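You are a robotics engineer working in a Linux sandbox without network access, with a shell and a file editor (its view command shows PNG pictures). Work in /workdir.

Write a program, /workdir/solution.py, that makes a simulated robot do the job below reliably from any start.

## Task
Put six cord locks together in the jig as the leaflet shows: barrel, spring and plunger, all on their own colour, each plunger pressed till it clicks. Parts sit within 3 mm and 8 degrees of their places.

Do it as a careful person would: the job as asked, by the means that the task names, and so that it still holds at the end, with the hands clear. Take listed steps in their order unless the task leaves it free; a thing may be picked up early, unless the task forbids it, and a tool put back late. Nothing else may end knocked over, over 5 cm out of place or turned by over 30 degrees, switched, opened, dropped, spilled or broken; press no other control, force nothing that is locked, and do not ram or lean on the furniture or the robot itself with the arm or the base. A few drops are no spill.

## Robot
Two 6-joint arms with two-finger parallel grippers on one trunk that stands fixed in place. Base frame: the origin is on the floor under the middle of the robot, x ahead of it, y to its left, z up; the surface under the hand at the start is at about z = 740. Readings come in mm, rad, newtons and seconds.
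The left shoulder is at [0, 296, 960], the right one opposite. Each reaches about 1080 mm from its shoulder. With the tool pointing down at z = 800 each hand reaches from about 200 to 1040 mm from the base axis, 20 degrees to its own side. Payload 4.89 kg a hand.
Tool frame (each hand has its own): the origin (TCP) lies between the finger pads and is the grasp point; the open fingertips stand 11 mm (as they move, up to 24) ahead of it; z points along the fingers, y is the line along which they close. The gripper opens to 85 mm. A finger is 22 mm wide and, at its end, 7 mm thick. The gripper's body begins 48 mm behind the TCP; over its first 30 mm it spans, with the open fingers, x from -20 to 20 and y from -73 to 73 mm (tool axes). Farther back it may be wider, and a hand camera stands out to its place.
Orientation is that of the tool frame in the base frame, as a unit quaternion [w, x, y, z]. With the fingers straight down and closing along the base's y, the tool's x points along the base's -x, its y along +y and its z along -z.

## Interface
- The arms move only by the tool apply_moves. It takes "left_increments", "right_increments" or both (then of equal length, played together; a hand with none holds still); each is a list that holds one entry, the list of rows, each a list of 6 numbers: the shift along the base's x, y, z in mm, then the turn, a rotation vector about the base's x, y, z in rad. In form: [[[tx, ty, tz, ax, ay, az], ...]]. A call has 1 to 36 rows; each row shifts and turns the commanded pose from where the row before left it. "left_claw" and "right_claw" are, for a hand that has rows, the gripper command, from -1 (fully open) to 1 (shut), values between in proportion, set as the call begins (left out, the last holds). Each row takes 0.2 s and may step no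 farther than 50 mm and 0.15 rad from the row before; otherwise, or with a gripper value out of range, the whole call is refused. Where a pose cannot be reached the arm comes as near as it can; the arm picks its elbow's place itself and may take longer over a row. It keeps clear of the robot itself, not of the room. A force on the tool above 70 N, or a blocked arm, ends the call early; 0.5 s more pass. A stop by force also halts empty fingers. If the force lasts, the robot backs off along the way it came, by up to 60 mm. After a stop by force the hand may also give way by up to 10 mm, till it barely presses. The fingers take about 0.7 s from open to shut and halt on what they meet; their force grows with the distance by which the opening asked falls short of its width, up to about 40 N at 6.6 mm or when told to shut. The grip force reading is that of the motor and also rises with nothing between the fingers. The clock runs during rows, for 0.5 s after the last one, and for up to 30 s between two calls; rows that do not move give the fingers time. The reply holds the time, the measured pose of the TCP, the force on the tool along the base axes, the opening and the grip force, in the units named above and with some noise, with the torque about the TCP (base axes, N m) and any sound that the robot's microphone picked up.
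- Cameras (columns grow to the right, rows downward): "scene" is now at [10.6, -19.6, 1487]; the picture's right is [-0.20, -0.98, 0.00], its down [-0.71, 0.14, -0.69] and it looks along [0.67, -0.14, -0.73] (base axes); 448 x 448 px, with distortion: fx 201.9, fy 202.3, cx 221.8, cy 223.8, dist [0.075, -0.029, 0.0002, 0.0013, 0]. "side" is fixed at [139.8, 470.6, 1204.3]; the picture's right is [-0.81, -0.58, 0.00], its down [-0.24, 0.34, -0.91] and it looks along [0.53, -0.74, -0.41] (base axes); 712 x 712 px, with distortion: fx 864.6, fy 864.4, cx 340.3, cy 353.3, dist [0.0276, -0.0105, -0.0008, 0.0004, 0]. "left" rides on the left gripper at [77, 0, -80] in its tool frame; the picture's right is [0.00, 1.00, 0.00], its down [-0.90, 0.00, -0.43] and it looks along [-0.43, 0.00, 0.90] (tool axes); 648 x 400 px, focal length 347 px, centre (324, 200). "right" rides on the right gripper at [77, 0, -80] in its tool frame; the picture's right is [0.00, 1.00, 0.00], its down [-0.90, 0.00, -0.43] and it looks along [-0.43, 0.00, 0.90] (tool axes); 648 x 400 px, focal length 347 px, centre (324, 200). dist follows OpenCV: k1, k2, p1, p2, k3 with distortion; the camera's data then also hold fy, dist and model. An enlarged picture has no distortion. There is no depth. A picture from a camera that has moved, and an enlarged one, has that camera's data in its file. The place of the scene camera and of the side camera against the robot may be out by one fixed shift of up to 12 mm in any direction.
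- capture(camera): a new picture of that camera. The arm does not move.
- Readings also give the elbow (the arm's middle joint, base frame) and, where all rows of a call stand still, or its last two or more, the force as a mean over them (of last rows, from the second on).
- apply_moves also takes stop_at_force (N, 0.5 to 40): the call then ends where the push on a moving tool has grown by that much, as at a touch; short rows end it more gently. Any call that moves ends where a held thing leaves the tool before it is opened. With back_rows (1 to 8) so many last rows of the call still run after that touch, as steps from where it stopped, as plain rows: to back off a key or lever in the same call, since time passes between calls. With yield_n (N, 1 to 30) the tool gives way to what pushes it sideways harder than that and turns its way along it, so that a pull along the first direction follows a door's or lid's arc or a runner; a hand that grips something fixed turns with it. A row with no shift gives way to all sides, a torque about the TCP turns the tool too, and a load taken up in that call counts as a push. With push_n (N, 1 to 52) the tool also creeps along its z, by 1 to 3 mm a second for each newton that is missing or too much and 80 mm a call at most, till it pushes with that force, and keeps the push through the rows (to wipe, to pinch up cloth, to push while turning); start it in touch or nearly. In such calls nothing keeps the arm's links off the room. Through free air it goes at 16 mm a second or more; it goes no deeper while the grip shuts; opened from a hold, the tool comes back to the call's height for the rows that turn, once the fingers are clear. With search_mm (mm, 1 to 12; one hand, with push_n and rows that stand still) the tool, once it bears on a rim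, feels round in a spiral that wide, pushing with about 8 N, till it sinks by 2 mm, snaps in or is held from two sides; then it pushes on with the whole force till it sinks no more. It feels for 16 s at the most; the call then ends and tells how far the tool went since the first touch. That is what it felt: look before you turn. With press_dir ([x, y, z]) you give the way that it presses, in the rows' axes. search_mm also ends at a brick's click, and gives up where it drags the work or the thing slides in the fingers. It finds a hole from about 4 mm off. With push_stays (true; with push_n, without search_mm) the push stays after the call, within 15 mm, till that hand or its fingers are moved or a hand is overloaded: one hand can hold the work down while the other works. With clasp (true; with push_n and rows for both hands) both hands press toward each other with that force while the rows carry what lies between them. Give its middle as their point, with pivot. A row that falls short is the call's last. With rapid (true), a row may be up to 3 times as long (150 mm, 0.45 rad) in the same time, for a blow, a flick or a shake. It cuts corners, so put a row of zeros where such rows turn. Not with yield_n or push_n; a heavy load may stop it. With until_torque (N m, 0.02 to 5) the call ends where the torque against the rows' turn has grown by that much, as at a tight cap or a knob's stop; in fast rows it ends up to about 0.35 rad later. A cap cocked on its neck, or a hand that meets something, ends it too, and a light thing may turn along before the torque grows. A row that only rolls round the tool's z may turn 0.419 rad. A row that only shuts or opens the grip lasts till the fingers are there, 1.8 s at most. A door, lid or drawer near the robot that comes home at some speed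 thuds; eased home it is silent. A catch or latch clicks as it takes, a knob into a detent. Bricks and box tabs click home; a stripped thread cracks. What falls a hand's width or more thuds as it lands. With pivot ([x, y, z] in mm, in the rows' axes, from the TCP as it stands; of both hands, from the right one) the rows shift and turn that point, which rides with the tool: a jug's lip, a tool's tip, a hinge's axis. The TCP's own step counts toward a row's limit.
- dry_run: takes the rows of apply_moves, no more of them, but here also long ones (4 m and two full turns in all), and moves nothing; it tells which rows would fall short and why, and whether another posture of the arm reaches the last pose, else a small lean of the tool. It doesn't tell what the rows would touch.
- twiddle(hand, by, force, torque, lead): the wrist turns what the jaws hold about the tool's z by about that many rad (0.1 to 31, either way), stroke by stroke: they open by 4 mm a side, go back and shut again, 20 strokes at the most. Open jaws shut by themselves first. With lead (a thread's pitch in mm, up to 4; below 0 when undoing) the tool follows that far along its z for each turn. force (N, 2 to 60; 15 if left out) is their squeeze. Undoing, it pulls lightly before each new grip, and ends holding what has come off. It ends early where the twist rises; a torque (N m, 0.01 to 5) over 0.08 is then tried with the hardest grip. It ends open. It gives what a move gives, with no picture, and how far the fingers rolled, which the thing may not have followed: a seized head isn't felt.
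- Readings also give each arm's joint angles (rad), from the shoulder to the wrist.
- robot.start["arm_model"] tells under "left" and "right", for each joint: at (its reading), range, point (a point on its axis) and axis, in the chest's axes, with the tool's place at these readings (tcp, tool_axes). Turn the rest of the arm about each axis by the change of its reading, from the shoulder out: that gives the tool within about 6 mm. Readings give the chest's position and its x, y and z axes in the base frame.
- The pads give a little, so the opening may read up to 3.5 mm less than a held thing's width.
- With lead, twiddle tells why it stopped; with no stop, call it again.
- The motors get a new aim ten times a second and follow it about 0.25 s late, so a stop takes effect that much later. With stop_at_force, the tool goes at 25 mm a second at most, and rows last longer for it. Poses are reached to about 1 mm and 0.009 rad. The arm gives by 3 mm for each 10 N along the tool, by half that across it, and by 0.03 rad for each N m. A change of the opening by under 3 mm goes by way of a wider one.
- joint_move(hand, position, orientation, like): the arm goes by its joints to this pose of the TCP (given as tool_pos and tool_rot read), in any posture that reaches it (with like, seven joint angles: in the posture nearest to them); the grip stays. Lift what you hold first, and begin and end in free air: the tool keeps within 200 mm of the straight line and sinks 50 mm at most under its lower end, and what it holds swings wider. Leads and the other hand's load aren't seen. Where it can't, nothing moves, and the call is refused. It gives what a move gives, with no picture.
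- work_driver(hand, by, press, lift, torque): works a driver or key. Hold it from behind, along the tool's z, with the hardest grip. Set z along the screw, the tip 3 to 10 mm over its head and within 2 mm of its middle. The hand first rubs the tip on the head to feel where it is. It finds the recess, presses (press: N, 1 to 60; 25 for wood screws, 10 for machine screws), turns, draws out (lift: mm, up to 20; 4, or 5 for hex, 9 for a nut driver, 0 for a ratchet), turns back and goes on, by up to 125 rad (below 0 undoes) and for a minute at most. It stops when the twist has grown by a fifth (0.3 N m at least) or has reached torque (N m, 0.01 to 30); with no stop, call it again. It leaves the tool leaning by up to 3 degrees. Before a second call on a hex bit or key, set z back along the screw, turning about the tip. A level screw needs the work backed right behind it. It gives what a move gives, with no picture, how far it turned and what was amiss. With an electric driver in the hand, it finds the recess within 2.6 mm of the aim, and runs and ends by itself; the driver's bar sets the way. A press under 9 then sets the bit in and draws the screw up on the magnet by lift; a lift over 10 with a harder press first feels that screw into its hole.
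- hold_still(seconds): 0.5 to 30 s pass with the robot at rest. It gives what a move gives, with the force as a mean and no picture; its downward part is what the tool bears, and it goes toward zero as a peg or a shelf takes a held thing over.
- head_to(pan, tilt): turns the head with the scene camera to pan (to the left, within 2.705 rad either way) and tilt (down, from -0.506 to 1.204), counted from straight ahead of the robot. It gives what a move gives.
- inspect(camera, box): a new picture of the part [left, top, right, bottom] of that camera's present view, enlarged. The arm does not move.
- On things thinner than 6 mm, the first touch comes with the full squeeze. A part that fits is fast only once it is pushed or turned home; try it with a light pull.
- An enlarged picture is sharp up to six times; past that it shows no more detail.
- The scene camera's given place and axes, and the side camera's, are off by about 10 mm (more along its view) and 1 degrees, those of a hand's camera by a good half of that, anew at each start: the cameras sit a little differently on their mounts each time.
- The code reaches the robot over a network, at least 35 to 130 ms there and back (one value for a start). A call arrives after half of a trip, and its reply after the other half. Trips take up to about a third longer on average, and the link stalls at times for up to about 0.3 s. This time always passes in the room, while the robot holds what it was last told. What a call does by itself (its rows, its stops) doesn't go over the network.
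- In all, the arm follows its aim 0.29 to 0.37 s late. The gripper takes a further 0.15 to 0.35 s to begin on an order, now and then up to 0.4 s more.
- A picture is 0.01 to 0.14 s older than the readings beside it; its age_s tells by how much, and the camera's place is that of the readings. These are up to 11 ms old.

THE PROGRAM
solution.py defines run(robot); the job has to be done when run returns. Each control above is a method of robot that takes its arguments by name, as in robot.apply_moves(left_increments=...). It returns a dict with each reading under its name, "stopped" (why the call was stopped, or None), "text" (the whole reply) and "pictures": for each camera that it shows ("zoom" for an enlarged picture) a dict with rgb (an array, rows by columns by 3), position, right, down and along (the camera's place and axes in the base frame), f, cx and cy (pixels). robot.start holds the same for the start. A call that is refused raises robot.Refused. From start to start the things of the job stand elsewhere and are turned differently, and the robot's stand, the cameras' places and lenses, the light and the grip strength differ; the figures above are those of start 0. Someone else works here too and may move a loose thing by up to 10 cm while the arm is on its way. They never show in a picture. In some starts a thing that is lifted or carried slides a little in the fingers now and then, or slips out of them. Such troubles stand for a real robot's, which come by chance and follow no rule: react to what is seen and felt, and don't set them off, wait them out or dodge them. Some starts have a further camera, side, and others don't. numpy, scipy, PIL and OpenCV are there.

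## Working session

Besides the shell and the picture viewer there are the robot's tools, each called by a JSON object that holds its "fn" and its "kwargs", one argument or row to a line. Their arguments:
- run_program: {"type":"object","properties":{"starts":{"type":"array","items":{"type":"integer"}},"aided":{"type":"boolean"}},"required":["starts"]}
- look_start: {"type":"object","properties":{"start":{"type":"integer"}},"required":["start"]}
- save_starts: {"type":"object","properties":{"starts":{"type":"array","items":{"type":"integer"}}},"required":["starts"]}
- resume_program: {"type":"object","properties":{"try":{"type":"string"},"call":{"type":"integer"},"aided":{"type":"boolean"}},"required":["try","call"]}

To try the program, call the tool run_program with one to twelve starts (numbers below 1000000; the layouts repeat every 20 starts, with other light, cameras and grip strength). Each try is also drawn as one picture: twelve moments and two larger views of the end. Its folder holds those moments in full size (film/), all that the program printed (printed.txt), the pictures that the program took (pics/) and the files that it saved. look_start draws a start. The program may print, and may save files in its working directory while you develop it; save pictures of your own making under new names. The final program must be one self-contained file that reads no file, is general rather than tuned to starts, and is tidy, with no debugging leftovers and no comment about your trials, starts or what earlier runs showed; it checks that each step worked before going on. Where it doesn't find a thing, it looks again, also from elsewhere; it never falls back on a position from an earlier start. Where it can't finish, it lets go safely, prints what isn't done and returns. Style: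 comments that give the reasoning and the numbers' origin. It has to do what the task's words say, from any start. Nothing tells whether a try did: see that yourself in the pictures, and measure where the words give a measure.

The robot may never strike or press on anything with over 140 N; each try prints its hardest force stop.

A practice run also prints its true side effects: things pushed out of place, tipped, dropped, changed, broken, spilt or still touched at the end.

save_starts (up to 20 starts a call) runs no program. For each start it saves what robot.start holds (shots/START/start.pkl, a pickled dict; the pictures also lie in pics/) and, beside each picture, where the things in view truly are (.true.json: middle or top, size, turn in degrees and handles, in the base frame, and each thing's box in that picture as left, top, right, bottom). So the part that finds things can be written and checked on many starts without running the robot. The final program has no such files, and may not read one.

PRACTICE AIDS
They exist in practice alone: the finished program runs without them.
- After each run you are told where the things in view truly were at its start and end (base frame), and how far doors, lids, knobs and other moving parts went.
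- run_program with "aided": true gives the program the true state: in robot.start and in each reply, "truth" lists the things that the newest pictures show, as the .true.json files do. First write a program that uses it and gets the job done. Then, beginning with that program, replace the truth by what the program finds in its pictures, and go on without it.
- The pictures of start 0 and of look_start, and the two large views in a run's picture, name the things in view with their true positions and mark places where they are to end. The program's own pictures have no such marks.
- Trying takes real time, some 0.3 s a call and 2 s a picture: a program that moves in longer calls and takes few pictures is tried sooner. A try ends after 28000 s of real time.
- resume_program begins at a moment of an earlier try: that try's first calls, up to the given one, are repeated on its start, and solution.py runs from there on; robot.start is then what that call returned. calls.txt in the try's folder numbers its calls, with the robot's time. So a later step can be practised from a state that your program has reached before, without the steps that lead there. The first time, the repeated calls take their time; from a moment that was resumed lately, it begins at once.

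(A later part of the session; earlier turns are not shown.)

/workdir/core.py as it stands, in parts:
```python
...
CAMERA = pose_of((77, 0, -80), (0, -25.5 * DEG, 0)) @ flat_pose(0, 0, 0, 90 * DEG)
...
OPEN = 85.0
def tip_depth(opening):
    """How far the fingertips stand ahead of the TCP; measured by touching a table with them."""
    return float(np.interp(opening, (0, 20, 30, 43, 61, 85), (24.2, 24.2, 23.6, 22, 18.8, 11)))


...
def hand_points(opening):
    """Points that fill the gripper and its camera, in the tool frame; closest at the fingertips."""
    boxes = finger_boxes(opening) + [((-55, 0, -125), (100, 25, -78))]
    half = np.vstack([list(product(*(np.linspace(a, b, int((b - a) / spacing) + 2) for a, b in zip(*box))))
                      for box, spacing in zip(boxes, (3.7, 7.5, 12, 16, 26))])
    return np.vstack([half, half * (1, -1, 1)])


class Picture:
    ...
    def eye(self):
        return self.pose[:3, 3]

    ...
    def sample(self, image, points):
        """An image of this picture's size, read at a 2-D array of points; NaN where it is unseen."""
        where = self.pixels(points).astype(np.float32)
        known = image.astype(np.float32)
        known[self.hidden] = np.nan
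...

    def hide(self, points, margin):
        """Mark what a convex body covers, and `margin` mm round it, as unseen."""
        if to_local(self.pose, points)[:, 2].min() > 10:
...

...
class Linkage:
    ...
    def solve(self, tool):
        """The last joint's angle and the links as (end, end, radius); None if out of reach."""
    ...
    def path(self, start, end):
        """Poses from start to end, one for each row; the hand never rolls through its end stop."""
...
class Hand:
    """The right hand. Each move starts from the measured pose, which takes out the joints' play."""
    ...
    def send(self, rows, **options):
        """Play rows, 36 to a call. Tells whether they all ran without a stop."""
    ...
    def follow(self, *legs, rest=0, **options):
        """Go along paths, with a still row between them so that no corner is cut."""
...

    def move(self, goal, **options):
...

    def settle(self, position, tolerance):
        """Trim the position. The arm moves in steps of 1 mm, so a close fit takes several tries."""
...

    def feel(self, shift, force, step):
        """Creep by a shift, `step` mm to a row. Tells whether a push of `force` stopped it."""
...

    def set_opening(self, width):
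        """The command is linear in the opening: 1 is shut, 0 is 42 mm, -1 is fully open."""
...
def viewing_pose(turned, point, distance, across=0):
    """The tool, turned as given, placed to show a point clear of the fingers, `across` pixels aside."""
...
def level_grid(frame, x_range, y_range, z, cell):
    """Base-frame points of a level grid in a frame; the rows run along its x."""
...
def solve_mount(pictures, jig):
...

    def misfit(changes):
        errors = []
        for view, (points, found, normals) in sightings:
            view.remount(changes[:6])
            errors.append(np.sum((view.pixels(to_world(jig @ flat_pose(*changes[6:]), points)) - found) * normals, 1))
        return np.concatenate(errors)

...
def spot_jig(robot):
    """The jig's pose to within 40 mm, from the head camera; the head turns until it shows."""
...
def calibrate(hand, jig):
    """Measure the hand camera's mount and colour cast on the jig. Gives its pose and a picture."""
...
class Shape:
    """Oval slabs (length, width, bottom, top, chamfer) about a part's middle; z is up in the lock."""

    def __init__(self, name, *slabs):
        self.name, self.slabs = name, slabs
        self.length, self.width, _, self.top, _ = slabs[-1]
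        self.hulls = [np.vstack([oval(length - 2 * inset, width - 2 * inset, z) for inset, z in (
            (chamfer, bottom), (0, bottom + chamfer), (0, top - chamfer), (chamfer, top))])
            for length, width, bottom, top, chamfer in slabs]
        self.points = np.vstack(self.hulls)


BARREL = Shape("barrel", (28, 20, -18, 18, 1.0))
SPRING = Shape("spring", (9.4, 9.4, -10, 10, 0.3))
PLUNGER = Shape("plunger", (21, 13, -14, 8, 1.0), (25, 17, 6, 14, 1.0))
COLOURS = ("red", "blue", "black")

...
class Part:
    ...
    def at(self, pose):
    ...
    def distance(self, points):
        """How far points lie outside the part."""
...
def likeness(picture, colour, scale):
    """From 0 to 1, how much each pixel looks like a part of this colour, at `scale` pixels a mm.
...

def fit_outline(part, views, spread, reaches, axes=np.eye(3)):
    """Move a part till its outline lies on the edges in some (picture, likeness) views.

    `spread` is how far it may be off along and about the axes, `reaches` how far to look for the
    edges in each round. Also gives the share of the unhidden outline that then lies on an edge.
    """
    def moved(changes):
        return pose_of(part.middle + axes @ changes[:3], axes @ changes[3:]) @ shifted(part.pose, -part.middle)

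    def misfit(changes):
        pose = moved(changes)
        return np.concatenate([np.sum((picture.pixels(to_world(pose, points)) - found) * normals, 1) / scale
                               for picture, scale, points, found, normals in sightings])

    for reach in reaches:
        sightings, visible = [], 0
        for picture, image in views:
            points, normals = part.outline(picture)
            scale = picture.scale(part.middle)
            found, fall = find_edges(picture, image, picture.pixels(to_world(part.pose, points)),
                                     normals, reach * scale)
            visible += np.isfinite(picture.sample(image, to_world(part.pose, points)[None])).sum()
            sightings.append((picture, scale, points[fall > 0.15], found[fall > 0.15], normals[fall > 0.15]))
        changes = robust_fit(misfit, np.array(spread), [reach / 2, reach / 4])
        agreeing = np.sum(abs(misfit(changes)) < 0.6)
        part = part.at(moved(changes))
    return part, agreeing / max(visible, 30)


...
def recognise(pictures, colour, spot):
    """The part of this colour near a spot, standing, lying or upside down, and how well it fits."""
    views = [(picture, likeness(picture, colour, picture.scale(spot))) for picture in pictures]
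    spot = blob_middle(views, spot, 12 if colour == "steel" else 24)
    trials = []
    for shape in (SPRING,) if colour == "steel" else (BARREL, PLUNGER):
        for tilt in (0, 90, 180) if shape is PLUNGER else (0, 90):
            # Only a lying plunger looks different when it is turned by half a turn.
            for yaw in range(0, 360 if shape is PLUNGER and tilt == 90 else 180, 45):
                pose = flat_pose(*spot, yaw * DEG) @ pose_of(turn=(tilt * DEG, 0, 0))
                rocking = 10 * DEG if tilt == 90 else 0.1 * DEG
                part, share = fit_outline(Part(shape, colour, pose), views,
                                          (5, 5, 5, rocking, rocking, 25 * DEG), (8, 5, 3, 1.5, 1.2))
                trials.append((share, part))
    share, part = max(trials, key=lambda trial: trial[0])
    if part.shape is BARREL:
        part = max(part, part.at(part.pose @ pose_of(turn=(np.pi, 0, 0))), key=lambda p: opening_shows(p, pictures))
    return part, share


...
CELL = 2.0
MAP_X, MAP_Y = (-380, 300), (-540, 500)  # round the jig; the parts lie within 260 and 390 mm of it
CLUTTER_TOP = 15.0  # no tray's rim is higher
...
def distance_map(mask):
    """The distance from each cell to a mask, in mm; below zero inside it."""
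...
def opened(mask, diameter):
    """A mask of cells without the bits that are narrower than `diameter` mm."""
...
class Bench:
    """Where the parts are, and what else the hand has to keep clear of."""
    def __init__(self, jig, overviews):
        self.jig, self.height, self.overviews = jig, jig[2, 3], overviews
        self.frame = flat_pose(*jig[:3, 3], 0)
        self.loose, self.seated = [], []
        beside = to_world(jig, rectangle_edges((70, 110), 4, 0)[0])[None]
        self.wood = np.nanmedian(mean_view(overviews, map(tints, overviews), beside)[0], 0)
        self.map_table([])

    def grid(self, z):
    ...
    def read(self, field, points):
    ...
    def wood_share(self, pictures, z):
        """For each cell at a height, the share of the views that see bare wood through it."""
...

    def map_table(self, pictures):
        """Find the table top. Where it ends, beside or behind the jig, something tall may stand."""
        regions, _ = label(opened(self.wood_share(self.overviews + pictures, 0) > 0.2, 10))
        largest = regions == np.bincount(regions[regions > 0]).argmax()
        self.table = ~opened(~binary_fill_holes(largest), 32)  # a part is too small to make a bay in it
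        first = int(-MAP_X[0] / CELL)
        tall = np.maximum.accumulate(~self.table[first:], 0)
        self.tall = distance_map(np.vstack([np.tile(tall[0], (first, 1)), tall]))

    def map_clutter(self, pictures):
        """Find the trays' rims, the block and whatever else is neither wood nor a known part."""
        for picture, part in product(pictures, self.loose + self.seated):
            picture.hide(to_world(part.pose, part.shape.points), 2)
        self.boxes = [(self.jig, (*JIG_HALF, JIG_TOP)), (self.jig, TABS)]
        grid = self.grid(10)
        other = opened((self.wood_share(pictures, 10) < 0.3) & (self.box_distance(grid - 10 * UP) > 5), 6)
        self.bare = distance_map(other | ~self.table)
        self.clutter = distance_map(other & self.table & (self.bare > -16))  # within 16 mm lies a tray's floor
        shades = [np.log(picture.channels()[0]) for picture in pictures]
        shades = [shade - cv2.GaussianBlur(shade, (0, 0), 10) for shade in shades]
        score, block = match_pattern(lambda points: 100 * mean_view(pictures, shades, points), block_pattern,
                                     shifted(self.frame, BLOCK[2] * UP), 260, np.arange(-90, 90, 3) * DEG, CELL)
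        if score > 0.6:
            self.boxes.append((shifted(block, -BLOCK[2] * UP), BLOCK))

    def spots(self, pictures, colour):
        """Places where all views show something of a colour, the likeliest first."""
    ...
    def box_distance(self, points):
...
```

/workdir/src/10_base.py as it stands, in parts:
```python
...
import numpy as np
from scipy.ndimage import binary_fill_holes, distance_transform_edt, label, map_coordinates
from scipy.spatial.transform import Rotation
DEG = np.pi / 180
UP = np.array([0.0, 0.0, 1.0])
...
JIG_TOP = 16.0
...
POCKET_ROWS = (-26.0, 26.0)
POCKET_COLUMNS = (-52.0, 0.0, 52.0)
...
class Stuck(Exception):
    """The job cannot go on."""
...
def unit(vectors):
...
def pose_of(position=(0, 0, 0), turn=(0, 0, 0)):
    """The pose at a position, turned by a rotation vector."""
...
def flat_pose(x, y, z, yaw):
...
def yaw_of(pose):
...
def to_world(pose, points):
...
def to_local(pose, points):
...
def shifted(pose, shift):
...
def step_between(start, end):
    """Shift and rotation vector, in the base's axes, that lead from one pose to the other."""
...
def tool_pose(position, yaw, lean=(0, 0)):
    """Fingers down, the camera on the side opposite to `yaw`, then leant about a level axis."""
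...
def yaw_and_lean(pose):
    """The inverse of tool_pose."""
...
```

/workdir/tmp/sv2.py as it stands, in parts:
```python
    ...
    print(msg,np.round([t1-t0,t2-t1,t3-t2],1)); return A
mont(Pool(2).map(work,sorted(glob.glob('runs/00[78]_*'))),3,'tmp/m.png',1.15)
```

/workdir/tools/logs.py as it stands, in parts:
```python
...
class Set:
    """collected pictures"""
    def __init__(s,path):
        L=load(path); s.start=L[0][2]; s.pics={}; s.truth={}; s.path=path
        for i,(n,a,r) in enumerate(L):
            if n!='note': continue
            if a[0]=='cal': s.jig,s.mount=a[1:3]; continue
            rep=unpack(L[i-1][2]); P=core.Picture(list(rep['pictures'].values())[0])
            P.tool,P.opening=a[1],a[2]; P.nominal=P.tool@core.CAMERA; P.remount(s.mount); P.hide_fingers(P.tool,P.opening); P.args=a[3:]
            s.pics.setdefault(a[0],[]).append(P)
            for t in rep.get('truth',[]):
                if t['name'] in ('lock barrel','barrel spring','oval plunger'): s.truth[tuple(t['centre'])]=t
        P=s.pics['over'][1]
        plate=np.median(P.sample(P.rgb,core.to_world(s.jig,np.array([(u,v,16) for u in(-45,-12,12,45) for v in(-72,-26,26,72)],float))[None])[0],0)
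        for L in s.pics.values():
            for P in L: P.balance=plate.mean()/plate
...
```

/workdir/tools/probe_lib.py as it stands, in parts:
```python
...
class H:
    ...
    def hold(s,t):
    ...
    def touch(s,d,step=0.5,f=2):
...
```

View /workdir/tmp/m.png

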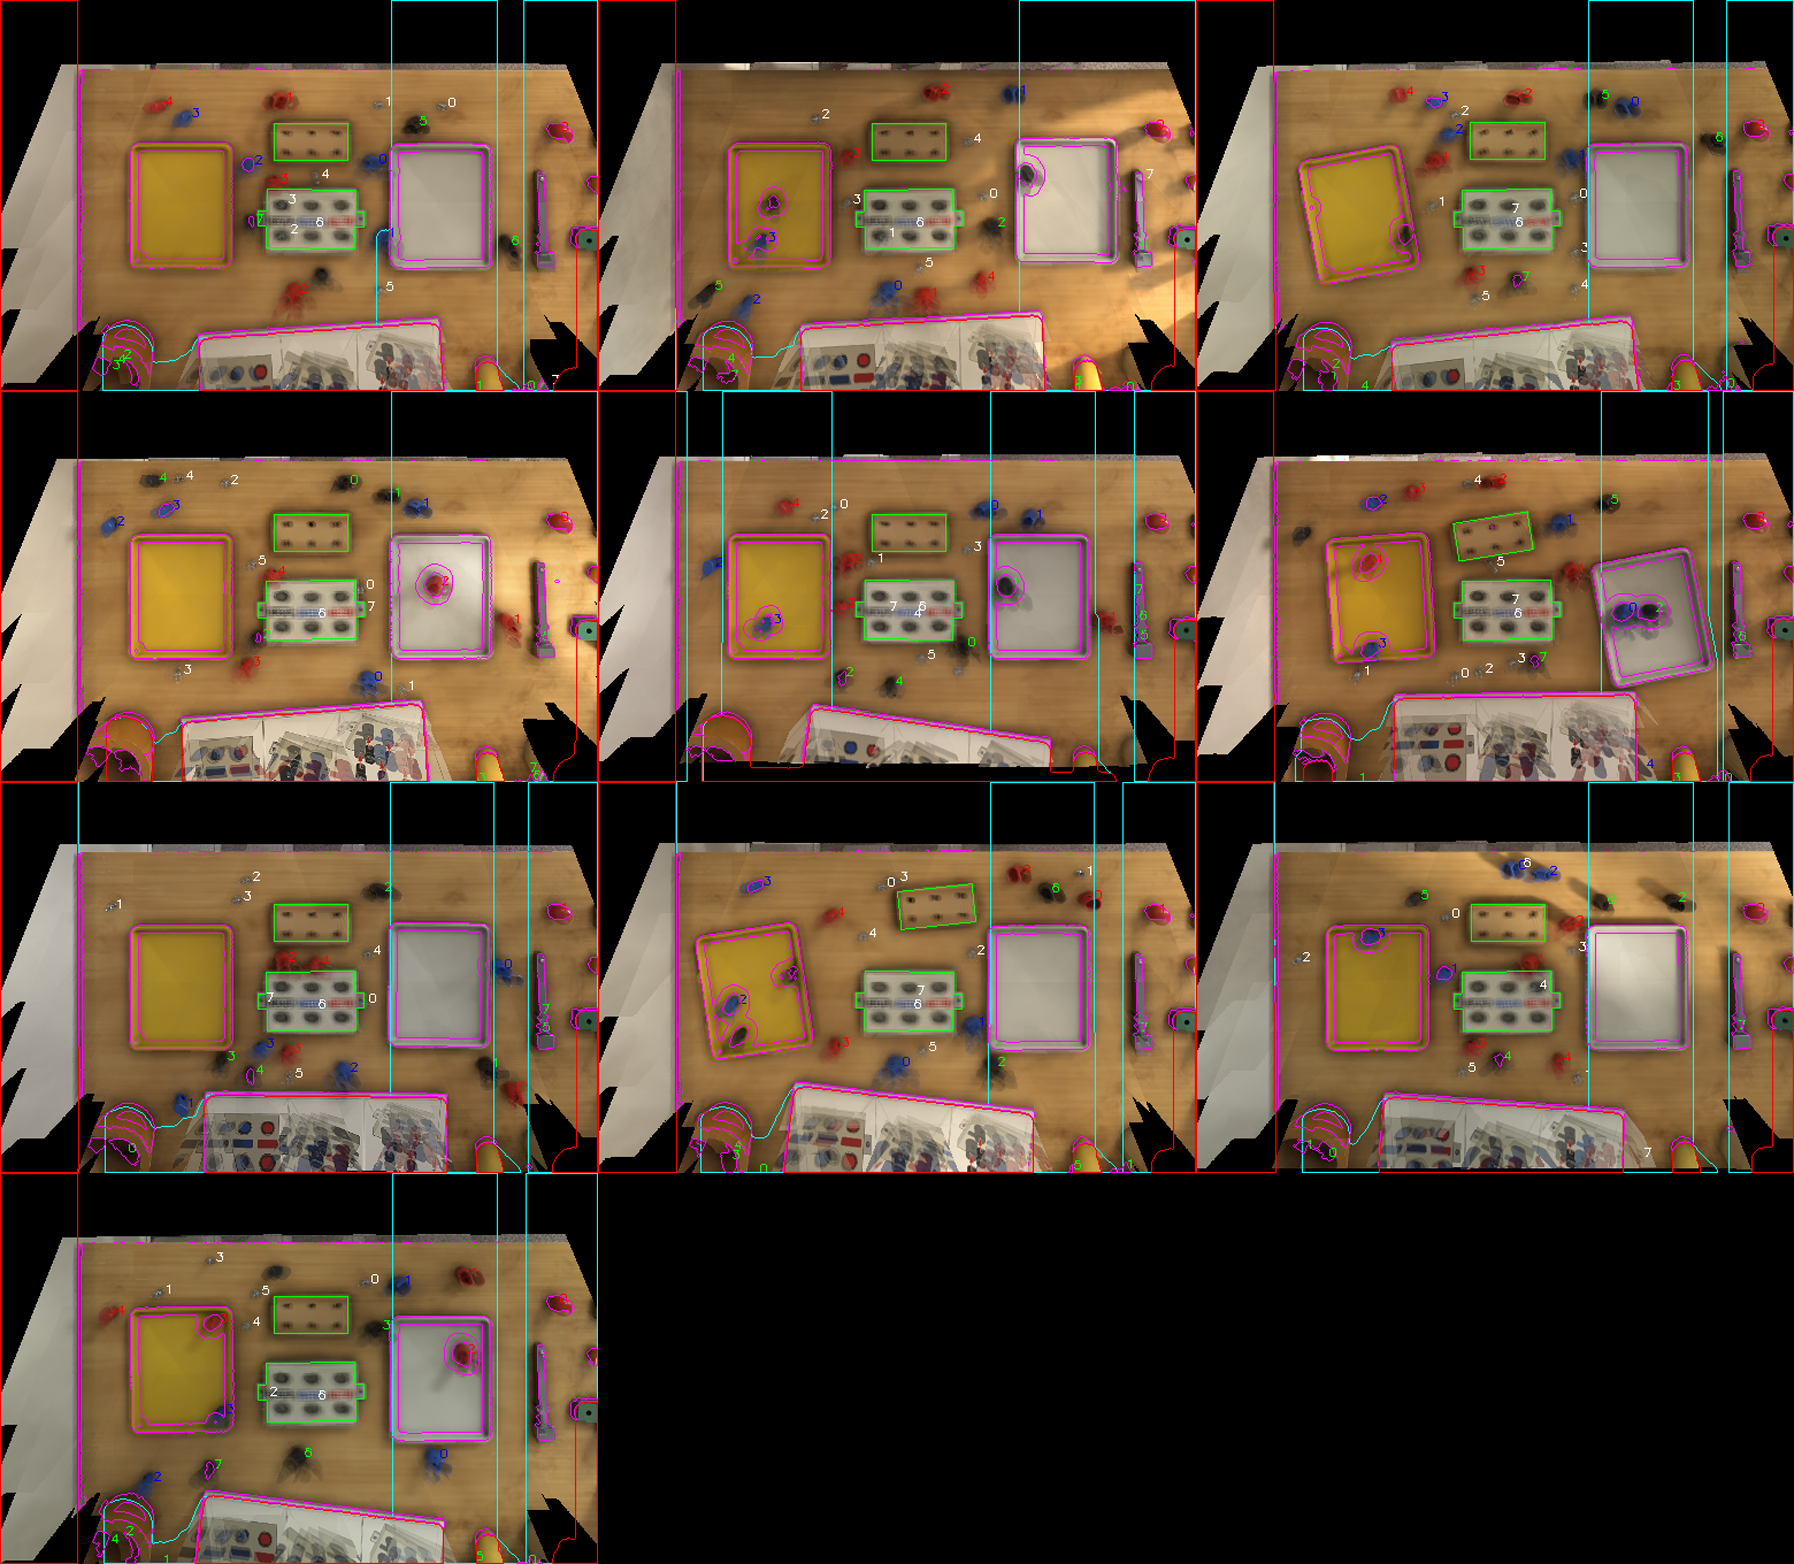

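```bash
cd /workdir; cat > tools/ed.py <<'P'
def sub(f,a,b):
    s=open(f).read(); assert a in s,(f,a); open(f,'w').write(s.replace(a,b))
def cut(f,a,b,new):
    s=open(f).read(); i=s.index(a); j=s.index(b,i) if b else len(s); open(f,'w').write(s[:i]+new+s[j:])
P
python3 - <<'P'
import sys; sys.path.insert(0,'tools')
from ed import *
sub('src/10_base.py',"import binary_fill_holes, distance_transform_edt, label, map_coordinates","import distance_transform_edt, map_coordinates")
f='src/50_bench.py'
sub(f,"MAP_X, MAP_Y = (-380, 300), (-540, 500)  # round the jig; the parts lie within 260 and 390 mm of it","MAP_X, MAP_Y = (-380, 236), (-540, 500)  # the hand's range round the jig, in the jig's frame")
sub(f,"        self.frame = flat_pose(*jig[:3, 3], 0)\n","")
s=open(f).read().replace("self.frame","self.jig"); open(f,'w').write(s)
cut(f,"    def map_table","    def map_clutter",'''    def map_table(self, pictures):
        """Find the table top. Where it ends, behind the jig or to its right, something tall may stand."""
        wood = ~opened(~opened(self.wood_share(self.overviews + pictures, 0) > 0.2, 10), 32)  # parts leave no bays
        x, y = np.arange(*MAP_X, CELL), np.arange(*MAP_Y, CELL)
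        far = np.max(np.where(wood, x[:, None], -np.inf), 0)
        # The leaflet stands askew by up to 35 mm; wood that ends much nearer only ends at a tray.
        far = np.clip(far, np.median(far[abs(y) < 150]) - 35, x[-2])
        right = np.median(y[wood.argmax(1)][abs(x) < 100])
        low = (x[:, None] <= far) & (y >= right)
        self.table = low & np.maximum.accumulate(wood, 0)
        self.tall = distance_map(~low)

''')
cut(f,"        grid = self.grid(10)\n","        shades = [np.log",'''        wood = self.wood_share(pictures, 10)
        self.bare = distance_map(~(wood >= 0.3) | ~self.table)
        other = (wood < 0.3) & self.table & (self.box_distance(self.grid(0)) > 5)
        self.clutter = distance_map(opened(other, 6) & (self.bare > -16))  # farther in lies a tray's floor
''')
f='src/40_parts.py'
sub(f,"def fit_outline(part, views, spread, reaches, axes=np.eye(3)):","def fit_outline(part, views, spread, reaches, axes=None):")
cut(f,"    `spread` is how far it may be off along","    def misfit",'''    `spread` is how far it may be off along and about some axes (its own, if none are given), and
    `reaches` how far to look for the edges in each round. Also gives the share of the unhidden
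    outline that then lies on an edge.
    """
    def moved(changes):
        shift, turn = changes.reshape(2, 3) @ (part.pose if axes is None else axes)[:3, :3].T
        return pose_of(part.middle + shift, turn) @ shifted(part.pose, -part.middle)

''')
cut(f,"            # Only a lying plunger","    share, part = max",'''            # Standing, a part can only be turned; lying, one end may be propped up as well.
            turns = np.array((10, 25, 0.1 if shape is SPRING else 2) if tilt == 90 else (0.1, 0.1, 25)) * DEG
            # A lying plunger alone looks different after half a turn; a standing spring after none.
            for yaw in range(0, {(PLUNGER, 90): 360, (SPRING, 0): 1}.get((shape, tilt), 180), 45):
                pose = flat_pose(*spot, yaw * DEG) @ pose_of(turn=(tilt * DEG, 0, 0))
                part, share = fit_outline(Part(shape, colour, pose), views, (5, 5, 5, *turns), (6, 4, 3, 1.5, 1.2))
                trials.append((share, part))
''')
sub(f,"    def __init__(self, name, *slabs):\n        self.name, self.slabs = name, slabs\n","    def __init__(self, name, *slabs, grip, seated):\n        self.name, self.slabs = name, slabs\n        self.grip = grip  # how far down the fingertips best reach\n        self.seated = seated  # the height of its middle over the table when it is in its place\n")
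cut(f,'BARREL = Shape','COLOURS =','''BARREL = Shape("barrel", (28, 20, -18, 18, 1.0), grip=15, seated=24)
SPRING = Shape("spring", (9.4, 9.4, -10, 10, 0.3), grip=8, seated=18)
PLUNGER = Shape("plunger", (21, 13, -14, 8, 1.0), (25, 17, 6, 14, 1.0), grip=9, seated=43)
RIM = BARREL.seated + BARREL.top
''')
open('src/60_plan.py','w').write('''# ----------------------------------------------------------------------------- paths, views and grasps

HEADROOM = 62.0  # over the table; a finished lock, the highest thing on it, measures 57
CARRY = HEADROOM + 26  # a held barrel hangs 21 mm below the fingertips


@dataclass
class Grasp:
    part: Part
    hold: np.ndarray  # the tool's pose in the part's frame
    width: float
    opening: float
    goal: np.ndarray  # the pose that the part is to be brought to


@cache
def holds_on(shape):
    """All ways to hold a part: the tool's poses in its frame, the widths gripped, and costs."""
    contact = np.arange(shape.slabs[-1][2], shape.top, 0.5)[:, None] * UP  # a plunger is held by its head
    holds, widths, costs = [], [], []
    for lean, depth, aside in product((0, 15, -15, 25, -25, 35, -35, 45, -45, 135, -135),
                                      np.arange(shape.grip % 3 - 3, 2 * shape.top + 9, 1.5), np.arange(-12, 13, 1.5)):
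        tips = tool_pose((aside, 0, shape.top - depth), 0, (0, lean * DEG))
        x, _, z = to_local(tips, contact).T
        firm = 0.5 * np.clip(np.minimum(11 - abs(x), -z) / 4, 0, 1).sum()  # mm of contact well inside the pads
        if firm > 1.5 and z.min() > -36:
            for turn in range(0, 360, 15 if shape is SPRING else 90):
                width = shape.length if turn % 180 else shape.width
                holds.append(flat_pose(0, 0, 0, turn * DEG) @ shifted(tips, -tip_depth(width) * tips[:3, 2]))
                widths.append(width)
                # Flat sides turn a part true to the fingers, so they are better than round ends.
                costs.append(max(6 - firm, 0) / 3 + abs(depth - shape.grip) / 15 + abs(aside) / 12
                             + 0.8 * (width > shape.width))
    return np.array(holds), np.array(widths), np.array(costs)


def tip_height(tools, widths):
    """The height of the lowest corner of the open fingertips, for many tool poses."""
    x, y, z, height = tools[:, 2].T
    return height + tip_depth(20) * z - 11 * abs(x) - (widths / 2 + 14) * abs(y)


class Planner:
    """Chooses poses and paths that the arm reaches without touching anything."""

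    def __init__(self, hand, bench):
        self.hand, self.bench = hand, bench

    def fits(self, tool, opening):
        """Whether the arm reaches a pose with hand and links clear of the wall and the leaflet."""
        solution = self.hand.linkage.solve(tool)
        if solution is None:
            return False
        bodies = [(np.linspace(a, b, 6), radius + 10) for a, b, radius in solution[1]]
        bodies.append((to_world(tool, hand_points(round(opening))), 5))
        return all(self.bench.read(self.bench.tall, points).min() > margin for points, margin in bodies)

    def height(self, tool, opening):
        return to_world(tool, hand_points(round(opening)))[:, 2].min() - self.bench.height

    def above(self, tool, opening):
        """A pose raised to where a held part passes over everything."""
        return shifted(tool, max(CARRY - self.height(tool, opening), 0) * UP)

    def passable(self, start, end, opening):
        return all(self.fits(pose, opening) and self.height(pose, opening) > HEADROOM
                   for pose in self.hand.linkage.path(start, end)[::-1])

    def home(self, tool):
        """The upright pose over the jig with a tool's yaw; the hand can turn freely there."""
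        return tool_pose(to_world(self.bench.jig, (-20, 0, CARRY + 30)), yaw_and_lean(tool)[0])

    def reaches(self, tool, opening):
        return (self.fits(tool, opening) and self.fits(self.home(tool), opening)
                and self.passable(self.home(tool), self.above(tool, opening), opening))

    def route(self, goal):
        """Paths to a pose that the arm reaches: straight if that is clear, else by way of the jig."""
        start, direct = self.hand.pose, self.passable(self.hand.pose, goal, self.hand.opening)
        stops = [start, goal] if direct else [start, self.home(start), self.home(goal), goal]
        return [self.hand.linkage.path(a, b) for a, b in zip(stops, stops[1:])]

    def effort(self, tools):
        """A cost for leaning the tool and, much less, for turning it from where it is."""
        return 3 * np.arccos(np.clip(-tools[..., 2, 2], -1, 1)) - 0.1 * tools[..., :3, 0] @ self.hand.pose[:3, 0]

    def viewpoint(self, point, earlier):
        """A pose that shows a point obliquely, and at least 35 degrees away from earlier pictures."""
        leans = [(0, 0)] + [size * DEG * np.array([np.cos(way), np.sin(way)])
                            for size in (15, 30) for way in np.arange(8) * np.pi / 4]
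        options = []
        for yaw, lean, across in product(np.arange(8) * np.pi / 4, leans, (-170, 0, 170)):
            tool = viewing_pose(tool_pose((0, 0, 0), yaw, lean), point, 215, across)
            ray = unit(to_world(tool, CAMERA[:3, 3]) - point)
            if np.cos(45 * DEG) < ray[2] < np.cos(14 * DEG) and all(
                    ray @ unit(picture.eye - point) < np.cos(35 * DEG) for picture in earlier):
                options.append((self.effort(tool) + abs(np.arccos(ray[2]) - 28 * DEG), tool))
        options.sort(key=lambda option: option[0])
        return next((tool for _, tool in options if self.height(tool, OPEN) > HEADROOM + 5 and self.reaches(tool, OPEN)), None)

    def room(self, tool, width, opening, part):
        """How near the hand comes to anything but a part while it opens or shuts on it."""
        points = to_world(tool, np.vstack([hand_points(round(width)), hand_points(round(opening))]))
        return self.bench.room(points[points[:, 2] < self.bench.height + HEADROOM + 10], part)

    def grasp(self, part, goals, may_lean):
        """The best grasp that brings a part to one of some poses, or None."""
        holds, widths, costs = holds_on(part.shape)
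        usable = np.full(len(holds), may_lean) | (holds[:, 2, 2] < -0.999)
        for end in (part, part.at(goals[0])):
            tools = end.pose @ holds
            usable &= (-tools[:, 2, 2] > np.cos(62 * DEG)) & (abs(tools[:, 2, 1]) < 0.12)
            usable &= tip_height(tools, widths) > end.foot + 0.8
        costs = costs + self.effort(part.pose @ holds)
        best, least = None, np.inf
        for k in np.flatnonzero(usable)[np.argsort(costs[usable])]:
            if costs[k] >= least:
                break
            tool, width = part.pose @ holds[k], widths[k]
            for play in (14, 7) if self.fits(tool, width + 14) else ():
                room = self.room(tool, width, width + play, part)
                cost = costs[k] + (14 - play) / 20 + max(4 - room, 0) / 2
                if room > 1.2 and cost < least and self.reaches(tool, width + play):
                    ends = sorted(goals, key=lambda goal: -(goal @ holds[k])[:3, 0] @ tool[:3, 0])
                    goal = next((goal for goal in ends if self.room(goal @ holds[k], width, width + 7, part) > 0.5
                                 and self.reaches(goal @ holds[k], width + 7)), None)
                    if goal is not None:
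                        best, least = Grasp(part, holds[k], width, width + play, goal), cost
        return best

    def resting_poses(self, part):
        """Poses for a part on a bare stretch of the table where the upright hand can fetch it."""
        bench = self.bench
        points = bench.grid(0)[::5, ::5].reshape(-1, 3)
        free = np.min([bench.read(bench.bare, points), bench.box_distance(points)]
                      + [other.distance(points + 5 * UP) for other in bench.loose], 0)
        score = np.minimum(free, 45) - np.linalg.norm(points - bench.jig[:3, 3], axis=1) / 30
        # An upside-down part is laid on its side first: one grasp turns it by a quarter turn at most.
        tilt, height = (90 * DEG, part.shape.width / 2) if part.tilt > 135 * DEG else (0, part.shape.top)
        for point in points[np.argsort(-score)[:300]]:
            if all(self.reaches(tool_pose(point + 40 * UP, yaw * DEG), 45) for yaw in (-90, 0, 90)):
                return [flat_pose(*point + height * UP, yaw * DEG) @ pose_of(turn=(tilt, 0, 0)) for yaw in range(0, 360, 30)]
        raise Stuck("there is no free place on the table")
''')
open('src/70_job.py','w').write('''# ------------------------------------------------------------------------------------------- the job

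class Missed(Exception):
    """A step did not work; the parts may no longer be where they were seen."""


@dataclass(eq=False)
class Lock:
    colour: str
    pocket: np.ndarray
    lacks: list

    def part(self, shape):
        """A part as it sits in this lock."""
        return Part(shape, "steel" if shape is SPRING else self.colour, shifted(self.pocket, shape.seated * UP))


def read_labels(picture, jig):
    """The six locks to be made, each of the colour of the label beside its pocket."""
    locks = []
    for y in POCKET_COLUMNS:
        points = level_grid(jig, (-5, 5), (y - 20, y + 20), JIG_TOP, 1)
        scale = picture.scale(jig[:3, 3])
        colour = max(COLOURS, key=lambda colour: np.nanmean(picture.sample(likeness(picture, colour, scale), points)))
        locks += [Lock(colour, jig @ flat_pose(x, y, 0, 90 * DEG), [BARREL, SPRING, PLUNGER]) for x in POCKET_ROWS]
    if {lock.colour for lock in locks} != set(COLOURS):
        raise Stuck("the jig's labels could not be read")
    return locks


class Job:
    def __init__(self, hand):
        self.hand = hand
        jig, picture = calibrate(hand, spot_jig(hand.robot))
        self.locks = read_labels(picture, jig)
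        overviews = []
        for yaw in (-90, 0):
            hand.move(tool_pose(to_world(jig, 330 * UP), yaw * DEG), rest=2)
            overviews.append(hand.picture())
        self.bench = Bench(jig, overviews)
        self.planner = Planner(hand, self.bench)
        log("jig", jig[:3, 3], yaw_of(jig) / DEG, hand.mount_error[:3], hand.mount_error[3:] / DEG)

    # ---- moving

    def rise(self):
        goal = self.planner.above(self.hand.pose, self.hand.opening)
        if goal[2, 3] - self.hand.pose[2, 3] > 5 and not self.hand.move(goal):
            raise Missed("the hand was stopped as it rose")

    def travel(self, goal, rest=2):
        if not self.hand.follow(*self.planner.route(goal), rest=rest):
            raise Missed("the hand was stopped on its way: " + self.hand.reply["stopped"])

    def lower(self, position, force=4, step=5):
        """Go to a position below, ready to stop at a touch. Tells whether the way was free."""
        return not self.hand.feel(position - self.hand.pose[:3, 3], force, step)

    # ---- looking

    def close_up(self, point, span=75):
        """An enlarged picture in which the parts that are already in their places don't count."""
        picture = self.hand.picture(point, span)
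        for part in self.bench.seated:
            if part.shape is not SPRING:
                picture.hide(to_world(part.pose, part.shape.points), 1)
        return picture

    def examine(self, spot, colour):
        """The part of a colour at a spot, from two close views; None if there is none."""
        pictures = []
        for _ in range(2):
            tool = self.planner.viewpoint(spot, pictures)
            if tool is None:
                return None
            self.travel(tool)
            pictures.append(self.close_up(spot, 85))
        part, share = recognise(pictures, colour, spot)
        log("examine", spot, part, part.middle, part.tilt / DEG, yaw_of(part.pose) / DEG, share)
        return part if share > 0.55 and -2.5 < part.foot - self.bench.height < 20 else None

    def missing(self, colour):
        """How many of the parts of a colour that are still needed have not been found."""
        needed = [lock.part(shape) for lock in self.locks for shape in lock.lacks]
        return sum(part.colour == colour for part in needed) - sum(part.colour == colour for part in self.bench.loose)

    def survey(self, shift):
        """Overlapping pictures of the whole bench, from 250 mm above it."""
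        pictures = []
        for lane, y in enumerate((-225, -70, 90, 255)):
            for x in (-175, -55, 65)[::-1 if lane % 2 else 1]:
                for inward in (1, 0.9, 0.8, 0.7):
                    tool = tool_pose(to_world(self.bench.jig, (x * inward + shift[0], y * inward + shift[1], 170)), shift[2] * DEG)
                    if self.planner.reaches(tool, OPEN):
                        self.travel(tool)
                        pictures.append(self.hand.picture())
                        break
        for picture, part in product(pictures, self.bench.seated):
            picture.hide(to_world(part.pose, part.shape.points), 2)
        return pictures

    def take_stock(self):
        """Find the loose parts. While some are missing, look again from other places."""
        bench = self.bench
        self.hand.set_opening(OPEN)
        for shift in ((0, 0, 0), (-50, 60, 0), (-20, 20, 90)):
            pictures = self.survey(shift)
            bench.map_table(pictures)
            earlier, bench.loose = bench.loose, []
            for colour in COLOURS + ("steel",):
                for spot in bench.spots(pictures, colour)[:16]:
                    if self.missing(colour) <= 0:
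                        break
                    if any(part.distance(spot) < 3 for part in bench.loose + bench.seated):
                        continue
                    unmoved = [part for part in earlier if part.colour == colour and np.hypot(*(part.middle - spot)[:2]) < 5]
                    part = unmoved[0] if unmoved else self.examine(spot, colour)
                    if part and all(other.distance(part.middle) > 2 for other in bench.loose):
                        bench.loose.append(part)
            bench.map_clutter(pictures)
            log("stock", [self.missing(colour) for colour in COLOURS + ("steel",)])
            if not any(self.missing(colour) for colour in COLOURS + ("steel",)):
                break

    def refit(self, part, picture, spread, axes, reaches=(3, 1.5, 1.2)):
        view = picture, likeness(picture, part.colour, picture.scale(part.middle))
        return fit_outline(part, [view], spread, reaches, axes)

    # ---- handling

    def pick(self, grasp):
        """Take a part up. Gives the part as it sits in the tool's frame."""
        hand, part = self.hand, grasp.part
        self.bench.loose.remove(part)
        hand.set_opening(grasp.opening)
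        self.travel(self.planner.above(part.pose @ grasp.hold, grasp.opening))
        seen, share = self.refit(part, self.close_up(part.middle), (2, 2, 0.01, 1e-4, 1e-4, 1e-4), np.eye(4))
        log("pick", part, part.middle, "lean", yaw_and_lean(part.pose @ grasp.hold)[1] / DEG, "hold", grasp.hold[:3, 3], grasp.width, grasp.opening, "seen", seen.middle - part.middle, share)
        if share < 0.45 or np.linalg.norm(seen.middle - part.middle) > 2.5:
            raise Missed(f"the {part} is no longer where it was")
        position = (seen.pose @ grasp.hold)[:3, 3]
        over = position + (to_world(part.pose, part.shape.points)[:, 2].max() + 5 - self.bench.height
                           - self.planner.height(seen.pose @ grasp.hold, grasp.opening)) * UP
        if not self.lower(over):
            raise Missed(f"something is in the way over the {part}")
        hand.settle(over, 0.9)
        self.lower(position, step=2)
        if hand.pose[2, 3] > position[2] + 3:
            raise Missed(f"the fingers met something beside the {part}")
        hand.settle(position, 0.9)
        hand.set_opening(0)
        held = seen.at(np.linalg.inv(hand.pose) @ seen.pose)
        held.pose[:3, :3], held.pose[1, 3] = grasp.hold[:3, :3].T, 0  # the fingers centre it and turn it true
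        self.check_grip(grasp)
        self.in_hand(held, "low")
        self.rise()
        return held

    def check_grip(self, grasp):
        if not -3.5 < self.hand.opening - grasp.width < 1.5:  # the pads give by up to 3.5 mm
            raise Missed(f"the {grasp.part} is not in the fingers {self.hand.opening}")

    def in_hand(self, held, tag):
        tool = self.hand.pose
        part = held.at(tool @ held.pose)
        seen, share = self.refit(part, self.close_up(part.middle, 60), (2, 0.3, 2, 1e-4, 5 * DEG, 1e-4), tool)
        step = step_between(held.pose, np.linalg.inv(tool) @ seen.pose)
        log("  in hand", tag, self.hand.opening, step[:3], step[4] / DEG, share)

    def let_go(self, grasp):
        self.hand.set_opening(grasp.width + 7)
        self.rise()

    def carry(self, grasp):
        """Bring a part over its goal. Gives the part in the tool's frame and the tool's goal."""
        held = self.pick(grasp)
        tool = grasp.goal @ np.linalg.inv(held.pose)
        self.travel(self.planner.above(tool, grasp.width))
        self.check_grip(grasp)
        self.in_hand(held, "high")
        return held, tool

    def set_aside(self, grasp):
        """Stand a part on a free stretch of the table."""
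        held, tool = self.carry(grasp)
        self.lower(tool[:3, 3] + 6 * UP)
        self.lower(tool[:3, 3] - 4 * UP, force=2.5, step=1)
        log("  set down", self.hand.pose[:3, 3] - tool[:3, 3], self.hand.force)
        spot = (self.hand.pose @ held.pose)[:3, 3]
        self.let_go(grasp)
        self.hand.set_opening(OPEN)
        part = self.examine(spot, held.colour)
        if part is None:
            raise Missed(f"the {held} is not where it was put down")
        self.bench.loose.append(part)

    def fit(self, grasp, lock):
        """Put a part into its place in a lock."""
        hand, shape = self.hand, grasp.part.shape
        held, tool = self.carry(grasp)
        home = tool[:3, 3]
        edge = JIG_TOP if shape is BARREL else RIM
        over = home + (edge + 4 + shape.top - shape.seated) * UP
        if not self.lower(over):
            raise Missed("something is in the way")
        hand.settle(over, 0.6)
        hand.heard = ""
        if shape is SPRING:
            home[2] = self.bench.height + RIM + tip_depth(grasp.width) + 1.5
            free = self.lower(home, step=1)
            hand.settle(home, 0.45)
        else:
            free = self.lower(home - 3 * UP, force=8 if shape is BARREL else 14, step=1)
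        log("  fit", free, hand.pose[:3, 3] - home, hand.force, hand.opening, hand.heard)
        self.let_go(grasp)
        part = lock.part(shape)
        if shape is SPRING:
            self.travel(shifted(hand.pose, (part.middle - to_world(hand.pose, CAMERA[:3, 3])) * (1, 1, 0)))
            hand.picture(part.middle + 10 * UP, 40)
        else:
            hand.send([np.zeros(6)] * 2)
            seen, share = self.refit(part, hand.picture(part.middle, 75), (2, 2, 2, 1e-4, 1e-4, 1e-4), np.eye(4))
            log("  check", seen.middle - part.middle, share)
        lock.lacks.remove(shape)
        self.bench.seated.append(part)

    def advance(self, shape):
        """Put one part of a shape into its lock or, if none can go there yet, move one that hinders."""
        bench = self.bench
        locks = [lock for lock in self.locks if shape in lock.lacks]
        parts = [part for part in bench.loose if part.shape is shape]
        parts.sort(key=lambda part: np.linalg.norm(part.middle - bench.jig[:3, 3]))
        hindering = []
        for lock in locks:
            place = lock.part(shape)
            blocking = [other for other in bench.loose if other.distance(to_world(place.pose, shape.points)).min() < 2
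                        or place.distance(to_world(other.pose, other.shape.points)).min() < 2]
            hindering += blocking
            for part in parts if not blocking else ():
                if part.colour == place.colour and part.tilt < 10 * DEG:
                    release = shifted(place.pose, (RIM - 12 - shape.seated + shape.top + 2) * UP * (shape is SPRING))
                    goals = [release @ flat_pose(0, 0, 0, yaw * DEG) for yaw in range(0, 360, 15 if shape is SPRING else 180)]
                    grasp = self.planner.grasp(part, goals, may_lean=False)
                    if grasp:
                        return self.fit(grasp, lock)
        for part in hindering + parts:
            grasp = self.planner.grasp(part, self.planner.resting_poses(part), may_lean=True)
            if grasp:
                return self.set_aside(grasp)
        raise Missed(f"no {shape.name} can be fetched")

    def work(self):
        self.take_stock()
        mishaps = 0
        for shape in (BARREL, SPRING, PLUNGER):
            while any(shape in lock.lacks for lock in self.locks):
                try:
                    self.advance(shape)
                except Missed as mishap:
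                    log("MISSED", mishap)
                    mishaps += 1
                    if mishaps > 4:
                        raise Stuck(str(mishap))
                    self.hand.set_opening(self.hand.opening + 8)
                    self.rise()
                    self.take_stock()


def log(*values):
    print(*[round(float(v), 2) if isinstance(v, (float, np.floating)) else np.round(v, 1) if isinstance(v, np.ndarray) else v for v in values])


def park_left(robot):
    """Put the left hand beside its shoulder, out of the right arm's way."""
    shift = np.array([350, 520, 1100]) - robot.start["left_tool_pos"]
    rows = int(np.linalg.norm(shift) / 35) + 1
    robot.apply_moves(left_increments=[[[*(shift / rows).tolist(), 0, 0, 0]] * rows])


def run(robot):
    park_left(robot)
    job = Job(Hand(robot))
    try:
        job.work()
        print("DONE")
    except Stuck as reason:
        print("STUCK", reason)
''')
P
tools/build.sh tools/rec.py
cat > tmp/pl1.py <<'P'
import sys,time; sys.path.insert(0,'tools')
from logs import *
from core import *
from multiprocessing import Pool
cv2.setNumThreads(1)
SH={'lock barrel':BARREL,'barrel spring':SPRING,'oval plunger':PLUNGER}
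class R: pass
def work(path):
    S=Set(path); Ps=S.pics['survey']; B=Bench(S.jig,S.pics['over']); r=R(); r.start=S.start; H=Hand(r); PL=Planner(H,B)
    out=[path[-2:]+' survey '+''.join('%d'%next((i for i,k in enumerate((1,.9,.8,.7)) if PL.reaches(tool_pose(to_world(B.jig,(x*k,y*k,170)),0),OPEN)),9) for y in(-225,-70,90,255) for x in(-175,-55,65))]
    B.map_table(Ps)
    B.loose=[Part(SH[t['name']],'x',flat_pose(*t['centre'],(t['yaw']+t['tilt'])*DEG)@pose_of(turn=(t['tilt']*DEG,0,0))) for t in S.truth.values()]
    B.map_clutter(Ps); tt=0
    for p in B.loose:
        t0=time.time(); v=PL.viewpoint(p.middle,[]); e=R()
        if v is not None: e.eye=to_world(v,CAMERA[:3,3]); v=PL.viewpoint(p.middle,[e])
        seat=S.jig@flat_pose(26,0,{SPRING:42}.get(p.shape,p.shape.seated),90*DEG)
        g=PL.grasp(p,[seat@flat_pose(0,0,0,y*DEG) for y in range(0,360,15 if p.shape is SPRING else 180)],False) if p.tilt<.1 else None
        m='direct'
        if g is None: g=PL.grasp(p,PL.resting_poses(p),True); m='ferry'
        dt=time.time()-t0
        if g is None or m=='ferry' or v is None or abs(g.hold[0,3])+abs(g.hold[1,3])>0 or g.opening-g.width<10:
            out.append('   %s %s %s view %s %.1fs '%(p.shape.name,to_local(B.jig,p.middle).round(),m,v is not None,dt)+(str((np.round(yaw_and_lean(p.pose@g.hold)[1]/DEG),g.hold[:3,3].round(1),g.width,g.opening,to_local(B.jig,g.goal[:3,3]).round())).replace('array','').replace('np.float64','') if g else 'NONE'))
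    return '\n'.join(out)
print('\n'.join(Pool(2).map(work,sorted(glob.glob('runs/00[78]_*')))))
P
time python3 tmp/pl1.py
```

```text
29 survey 001000000001
   spring [-26. -51.  11.] ferry view True 0.4s NONE
   spring [-72.   8.   5.] ferry view True 0.4s NONE
   barrel [ 43. 342.  18.] ferry view True 0.5s (([  8., -12.]), ([-6.3,  0. , 26.4]), np.int64(20), np.int64(34), ([100., -90.,  18.]))
   spring [ 28. -51.  11.] ferry view True 0.3s NONE
   plunger [-197. -264.   14.] ferry view True 1.3s (([-15.,  -2.]), ([-6.3,  0. , 28.4]), np.int64(17), np.int64(31), ([100., -90.,  14.]))
31 survey 100000000000
   barrel [-220.   44.   18.] ferry view True 0.6s (([-13.,   7.]), ([-6.3,  0. , 26.4]), np.int64(20), np.int64(34), ([ 100., -100.,   18.]))
   barrel [134.  27.  18.] ferry view True 2.7s (([ -3., -15.]), ([ 0. ,  6.1, 25.9]), np.int64(28), np.int64(42), ([ 100., -100.,   18.]))
   spring [-175. -161.   10.] ferry view True 0.8s (([ 1., 25.]), ([ -0. , -10.2,  22.4]), (9.4), (23.4), ([ 100., -100.,   10.]))
   barrel [124. -38.  18.] direct view True 1.0s (([ 0., -0.]), ([-0. , -7.5, 26.7]), np.int64(28), np.int64(42), ([26., -0., 24.]))
   plunger [ 146. -283.   14.] ferry view False 1.4s (([-10., -11.]), ([ 6.3, -0. , 28.4]), np.int64(17), np.int64(31), ([ 100., -100.,   14.]))
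   plunger [ 123. -348.   14.] ferry view False 3.4s (([-44.,  -8.]), ([-17.1,   0. ,  22.1]), np.int64(17), np.int64(31), ([ 100., -100.,   14.]))
   plunger [-109. -107.   14.] ferry view True 0.7s (([ 2., 15.]), ([-4.8,  0. , 28.4]), np.int64(17), np.int64(31), ([ 100., -100.,   14.]))
20 survey 000000000000
23 survey 000000000000
   spring [-37.  86.  10.] direct view True 20.2s (([ 0., -0.]), ([-7.8,  4.5, 20.2]), (9.4), (23.4), ([26., -0., 42.]))
   spring [ 110. -232.   10.] direct view True 3.4s (([ 0., -0.]), ([ 4.5,  7.8, 20.2]), (9.4), (16.4), ([26., -0., 42.]))
   spring [138. 157.  10.] ferry view True 7.2s (([  2., -25.]), ([ 9.9,  2.6, 22.4]), (9.4), (23.4), ([100.,  30.,  10.]))
   barrel [121.  99.  18.] ferry view True 2.7s (([ -4., -14.]), ([ 0. ,  6.1, 25.9]), np.int64(28), np.int64(42), ([100.,  30.,  18.]))
   plunger [-149. -347.   14.] ferry view True 2.3s (([-25.,   1.]), ([ -0. , -10.1,  26.7]), np.int64(25), np.int64(39), ([100.,  30.,  14.]))
   plunger [-227. -272.   14.] direct view True 1.0s (([ 0., -0.]), ([-0. , -9. , 28.9]), np.int64(25), np.int64(39), ([26., -0., 43.]))
25 survey 112000000000
   spring [-83. -66.  10.] direct view True 2.5s (([ 0., -0.]), ([ 0. ,  0. , 26.2]), (9.4), (16.4), ([26.,  0., 42.]))
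   plunger [ -76. -341.   14.] ferry view True 2.6s (([-25.,   1.]), ([ -0. , -10.1,  26.7]), np.int64(25), np.int64(39), ([140., 130.,  14.]))
   plunger [129. -32.  14.] direct view True 0.4s (([ 0., -0.]), ([-4.5,  0. , 29.2]), np.int64(17), np.int64(31), ([26.,  0., 43.]))
28 survey 000000000000
   spring [115. -92.  10.] ferry view True 4.8s (([  2., -15.]), ([-5.4,  3.1, 23.9]), (9.4), (23.4), ([ 80., 120.,  10.]))
   spring [ 109. -262.   10.] ferry view False 13.7s (([ -9., -12.]), ([-1.4, -2.4, 25.4]), (9.4), (16.4), ([ 80., 120.,  10.]))
   spring [107. -51.  10.] ferry view True 4.8s (([  1., -15.]), ([-3.1, -5.4, 23.9]), (9.4), (23.4), ([ 80., 120.,  10.]))
   spring [92.  7. 10.] direct view True 0.6s (([ 0., -0.]), ([ 2.1,  2.1, 26.2]), (9.4), (23.4), ([26.,  0., 42.]))
   spring [-74. -27.   5.] ferry view True 0.4s NONE
   plunger [  63. -236.   18.] direct view True 0.3s (([ 0., -0.]), ([-7.5,  0. , 29.2]), np.int64(17), np.int64(31), ([26.,  0., 43.]))
   plunger [-136. -351.   14.] ferry view True 2.9s (([-30.,  18.]), ([ -0. , -13.7,  24.6]), np.int64(25), np.int64(39), ([ 80., 120.,  14.]))
30 survey 000000000000
   spring [ 2. 91. 14.] direct view True 4.3s (([ 0., -0.]), ([-1.2, -4.3, 26.2]), (9.4), (23.4), ([26., -0., 42.]))
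   barrel [114. 304.  18.] ferry view True 0.9s (([  3., -15.]), ([-0. , -6.1, 25.9]), np.int64(28), np.int64(42), ([-180., -190.,   18.]))
   spring [133. -38.  10.] ferry view True 5.7s (([ -1., -15.]), ([-3.9, -6.7, 23.9]), (9.4), (23.4), ([-180., -190.,   10.]))
   barrel [158. 350.  18.] ferry view True 1.4s (([  0., -35.]), ([ -0. , -13.6,  22.4]), np.int64(28), np.int64(42), ([-180., -190.,   18.]))
   barrel [123.  57.  18.] ferry view True 2.1s (([  8., -13.]), ([-7.8,  0. , 26.4]), np.int64(20), np.int64(34), ([-180., -190.,   18.]))
   spring [-165. -346.   10.] ferry view True 6.2s (([-20., -15.]), ([-9.9,  2.6, 22.4]), (9.4), (23.4), ([-180., -190.,   10.]))
   plunger [ 103. -157.   14.] direct view True 0.4s (([ 0., -0.]), ([-6. ,  0. , 29.2]), np.int64(17), np.int64(31), ([26., -0., 43.]))
   plunger [ 175. -227.   14.] ferry view True 5.4s NONE
33 survey 001000000000
   barrel [111. -23.  18.] direct view True 0.9s (([ 0., -0.]), ([ 0. ,  7.5, 26.7]), np.int64(28), np.int64(42), ([26.,  0., 24.]))
   spring [-210.  -27.    5.] ferry view True 0.5s (([-18., -41.]), ([ 0. , 21.6, 17.6]), (9.4), (23.4), ([100.,  80.,  10.]))
   plunger [   3. -304.   18.] ferry view True 2.3s (([-25.,  -1.]), ([ 0. , 10.1, 26.7]), np.int64(25), np.int64(39), ([100.,  80.,  14.]))
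   plunger [  58. -292.   18.] ferry view True 1.8s (([-19., -30.]), ([13.9, -0. , 24.8]), np.int64(17), np.int64(31), ([100.,  80.,  14.]))
34 survey 000000000000
   spring [ -75. -361.   10.] ferry view True 4.9s (([-19., -16.]), ([-2.6,  9.9, 22.4]), (9.4), (23.4), ([-210.,  -80.,   10.]))
   spring [122. -80.  10.] direct view True 3.0s (([ 0., -0.]), ([ -2.7, -10.1,  20.2]), (9.4), (23.4), ([26.,  0., 42.]))
   spring [135. 122.  10.] direct view True 2.5s (([ 0., -0.]), ([-9. ,  0. , 20.2]), (9.4), (23.4), ([26.,  0., 42.]))
35 survey 001000000001
   spring [-172. -265.   10.] ferry view True 3.6s (([ -5., -14.]), ([-1.6,  6.1, 23.9]), (9.4), (23.4), ([100.,  40.,  10.]))
   barrel [115. 214.  18.] ferry view True 1.1s (([14., -5.]), ([ 6.3, -0. , 26.4]), np.int64(20), np.int64(34), ([100.,  40.,  18.]))
   plunger [-136. -347.   14.] ferry view True 1.7s (([-27., -22.]), ([13.9, -0. , 24.8]), np.int64(17), np.int64(31), ([100.,  40.,  14.]))
   plunger [ 154. -285.   14.] ferry view False 1.3s (([-19., -16.]), ([10.2, -0. , 26.9]), np.int64(17), np.int64(31), ([100.,  40.,  14.]))
real	2m51.974s
user	4m44.556s
sys	0m1.290s
```

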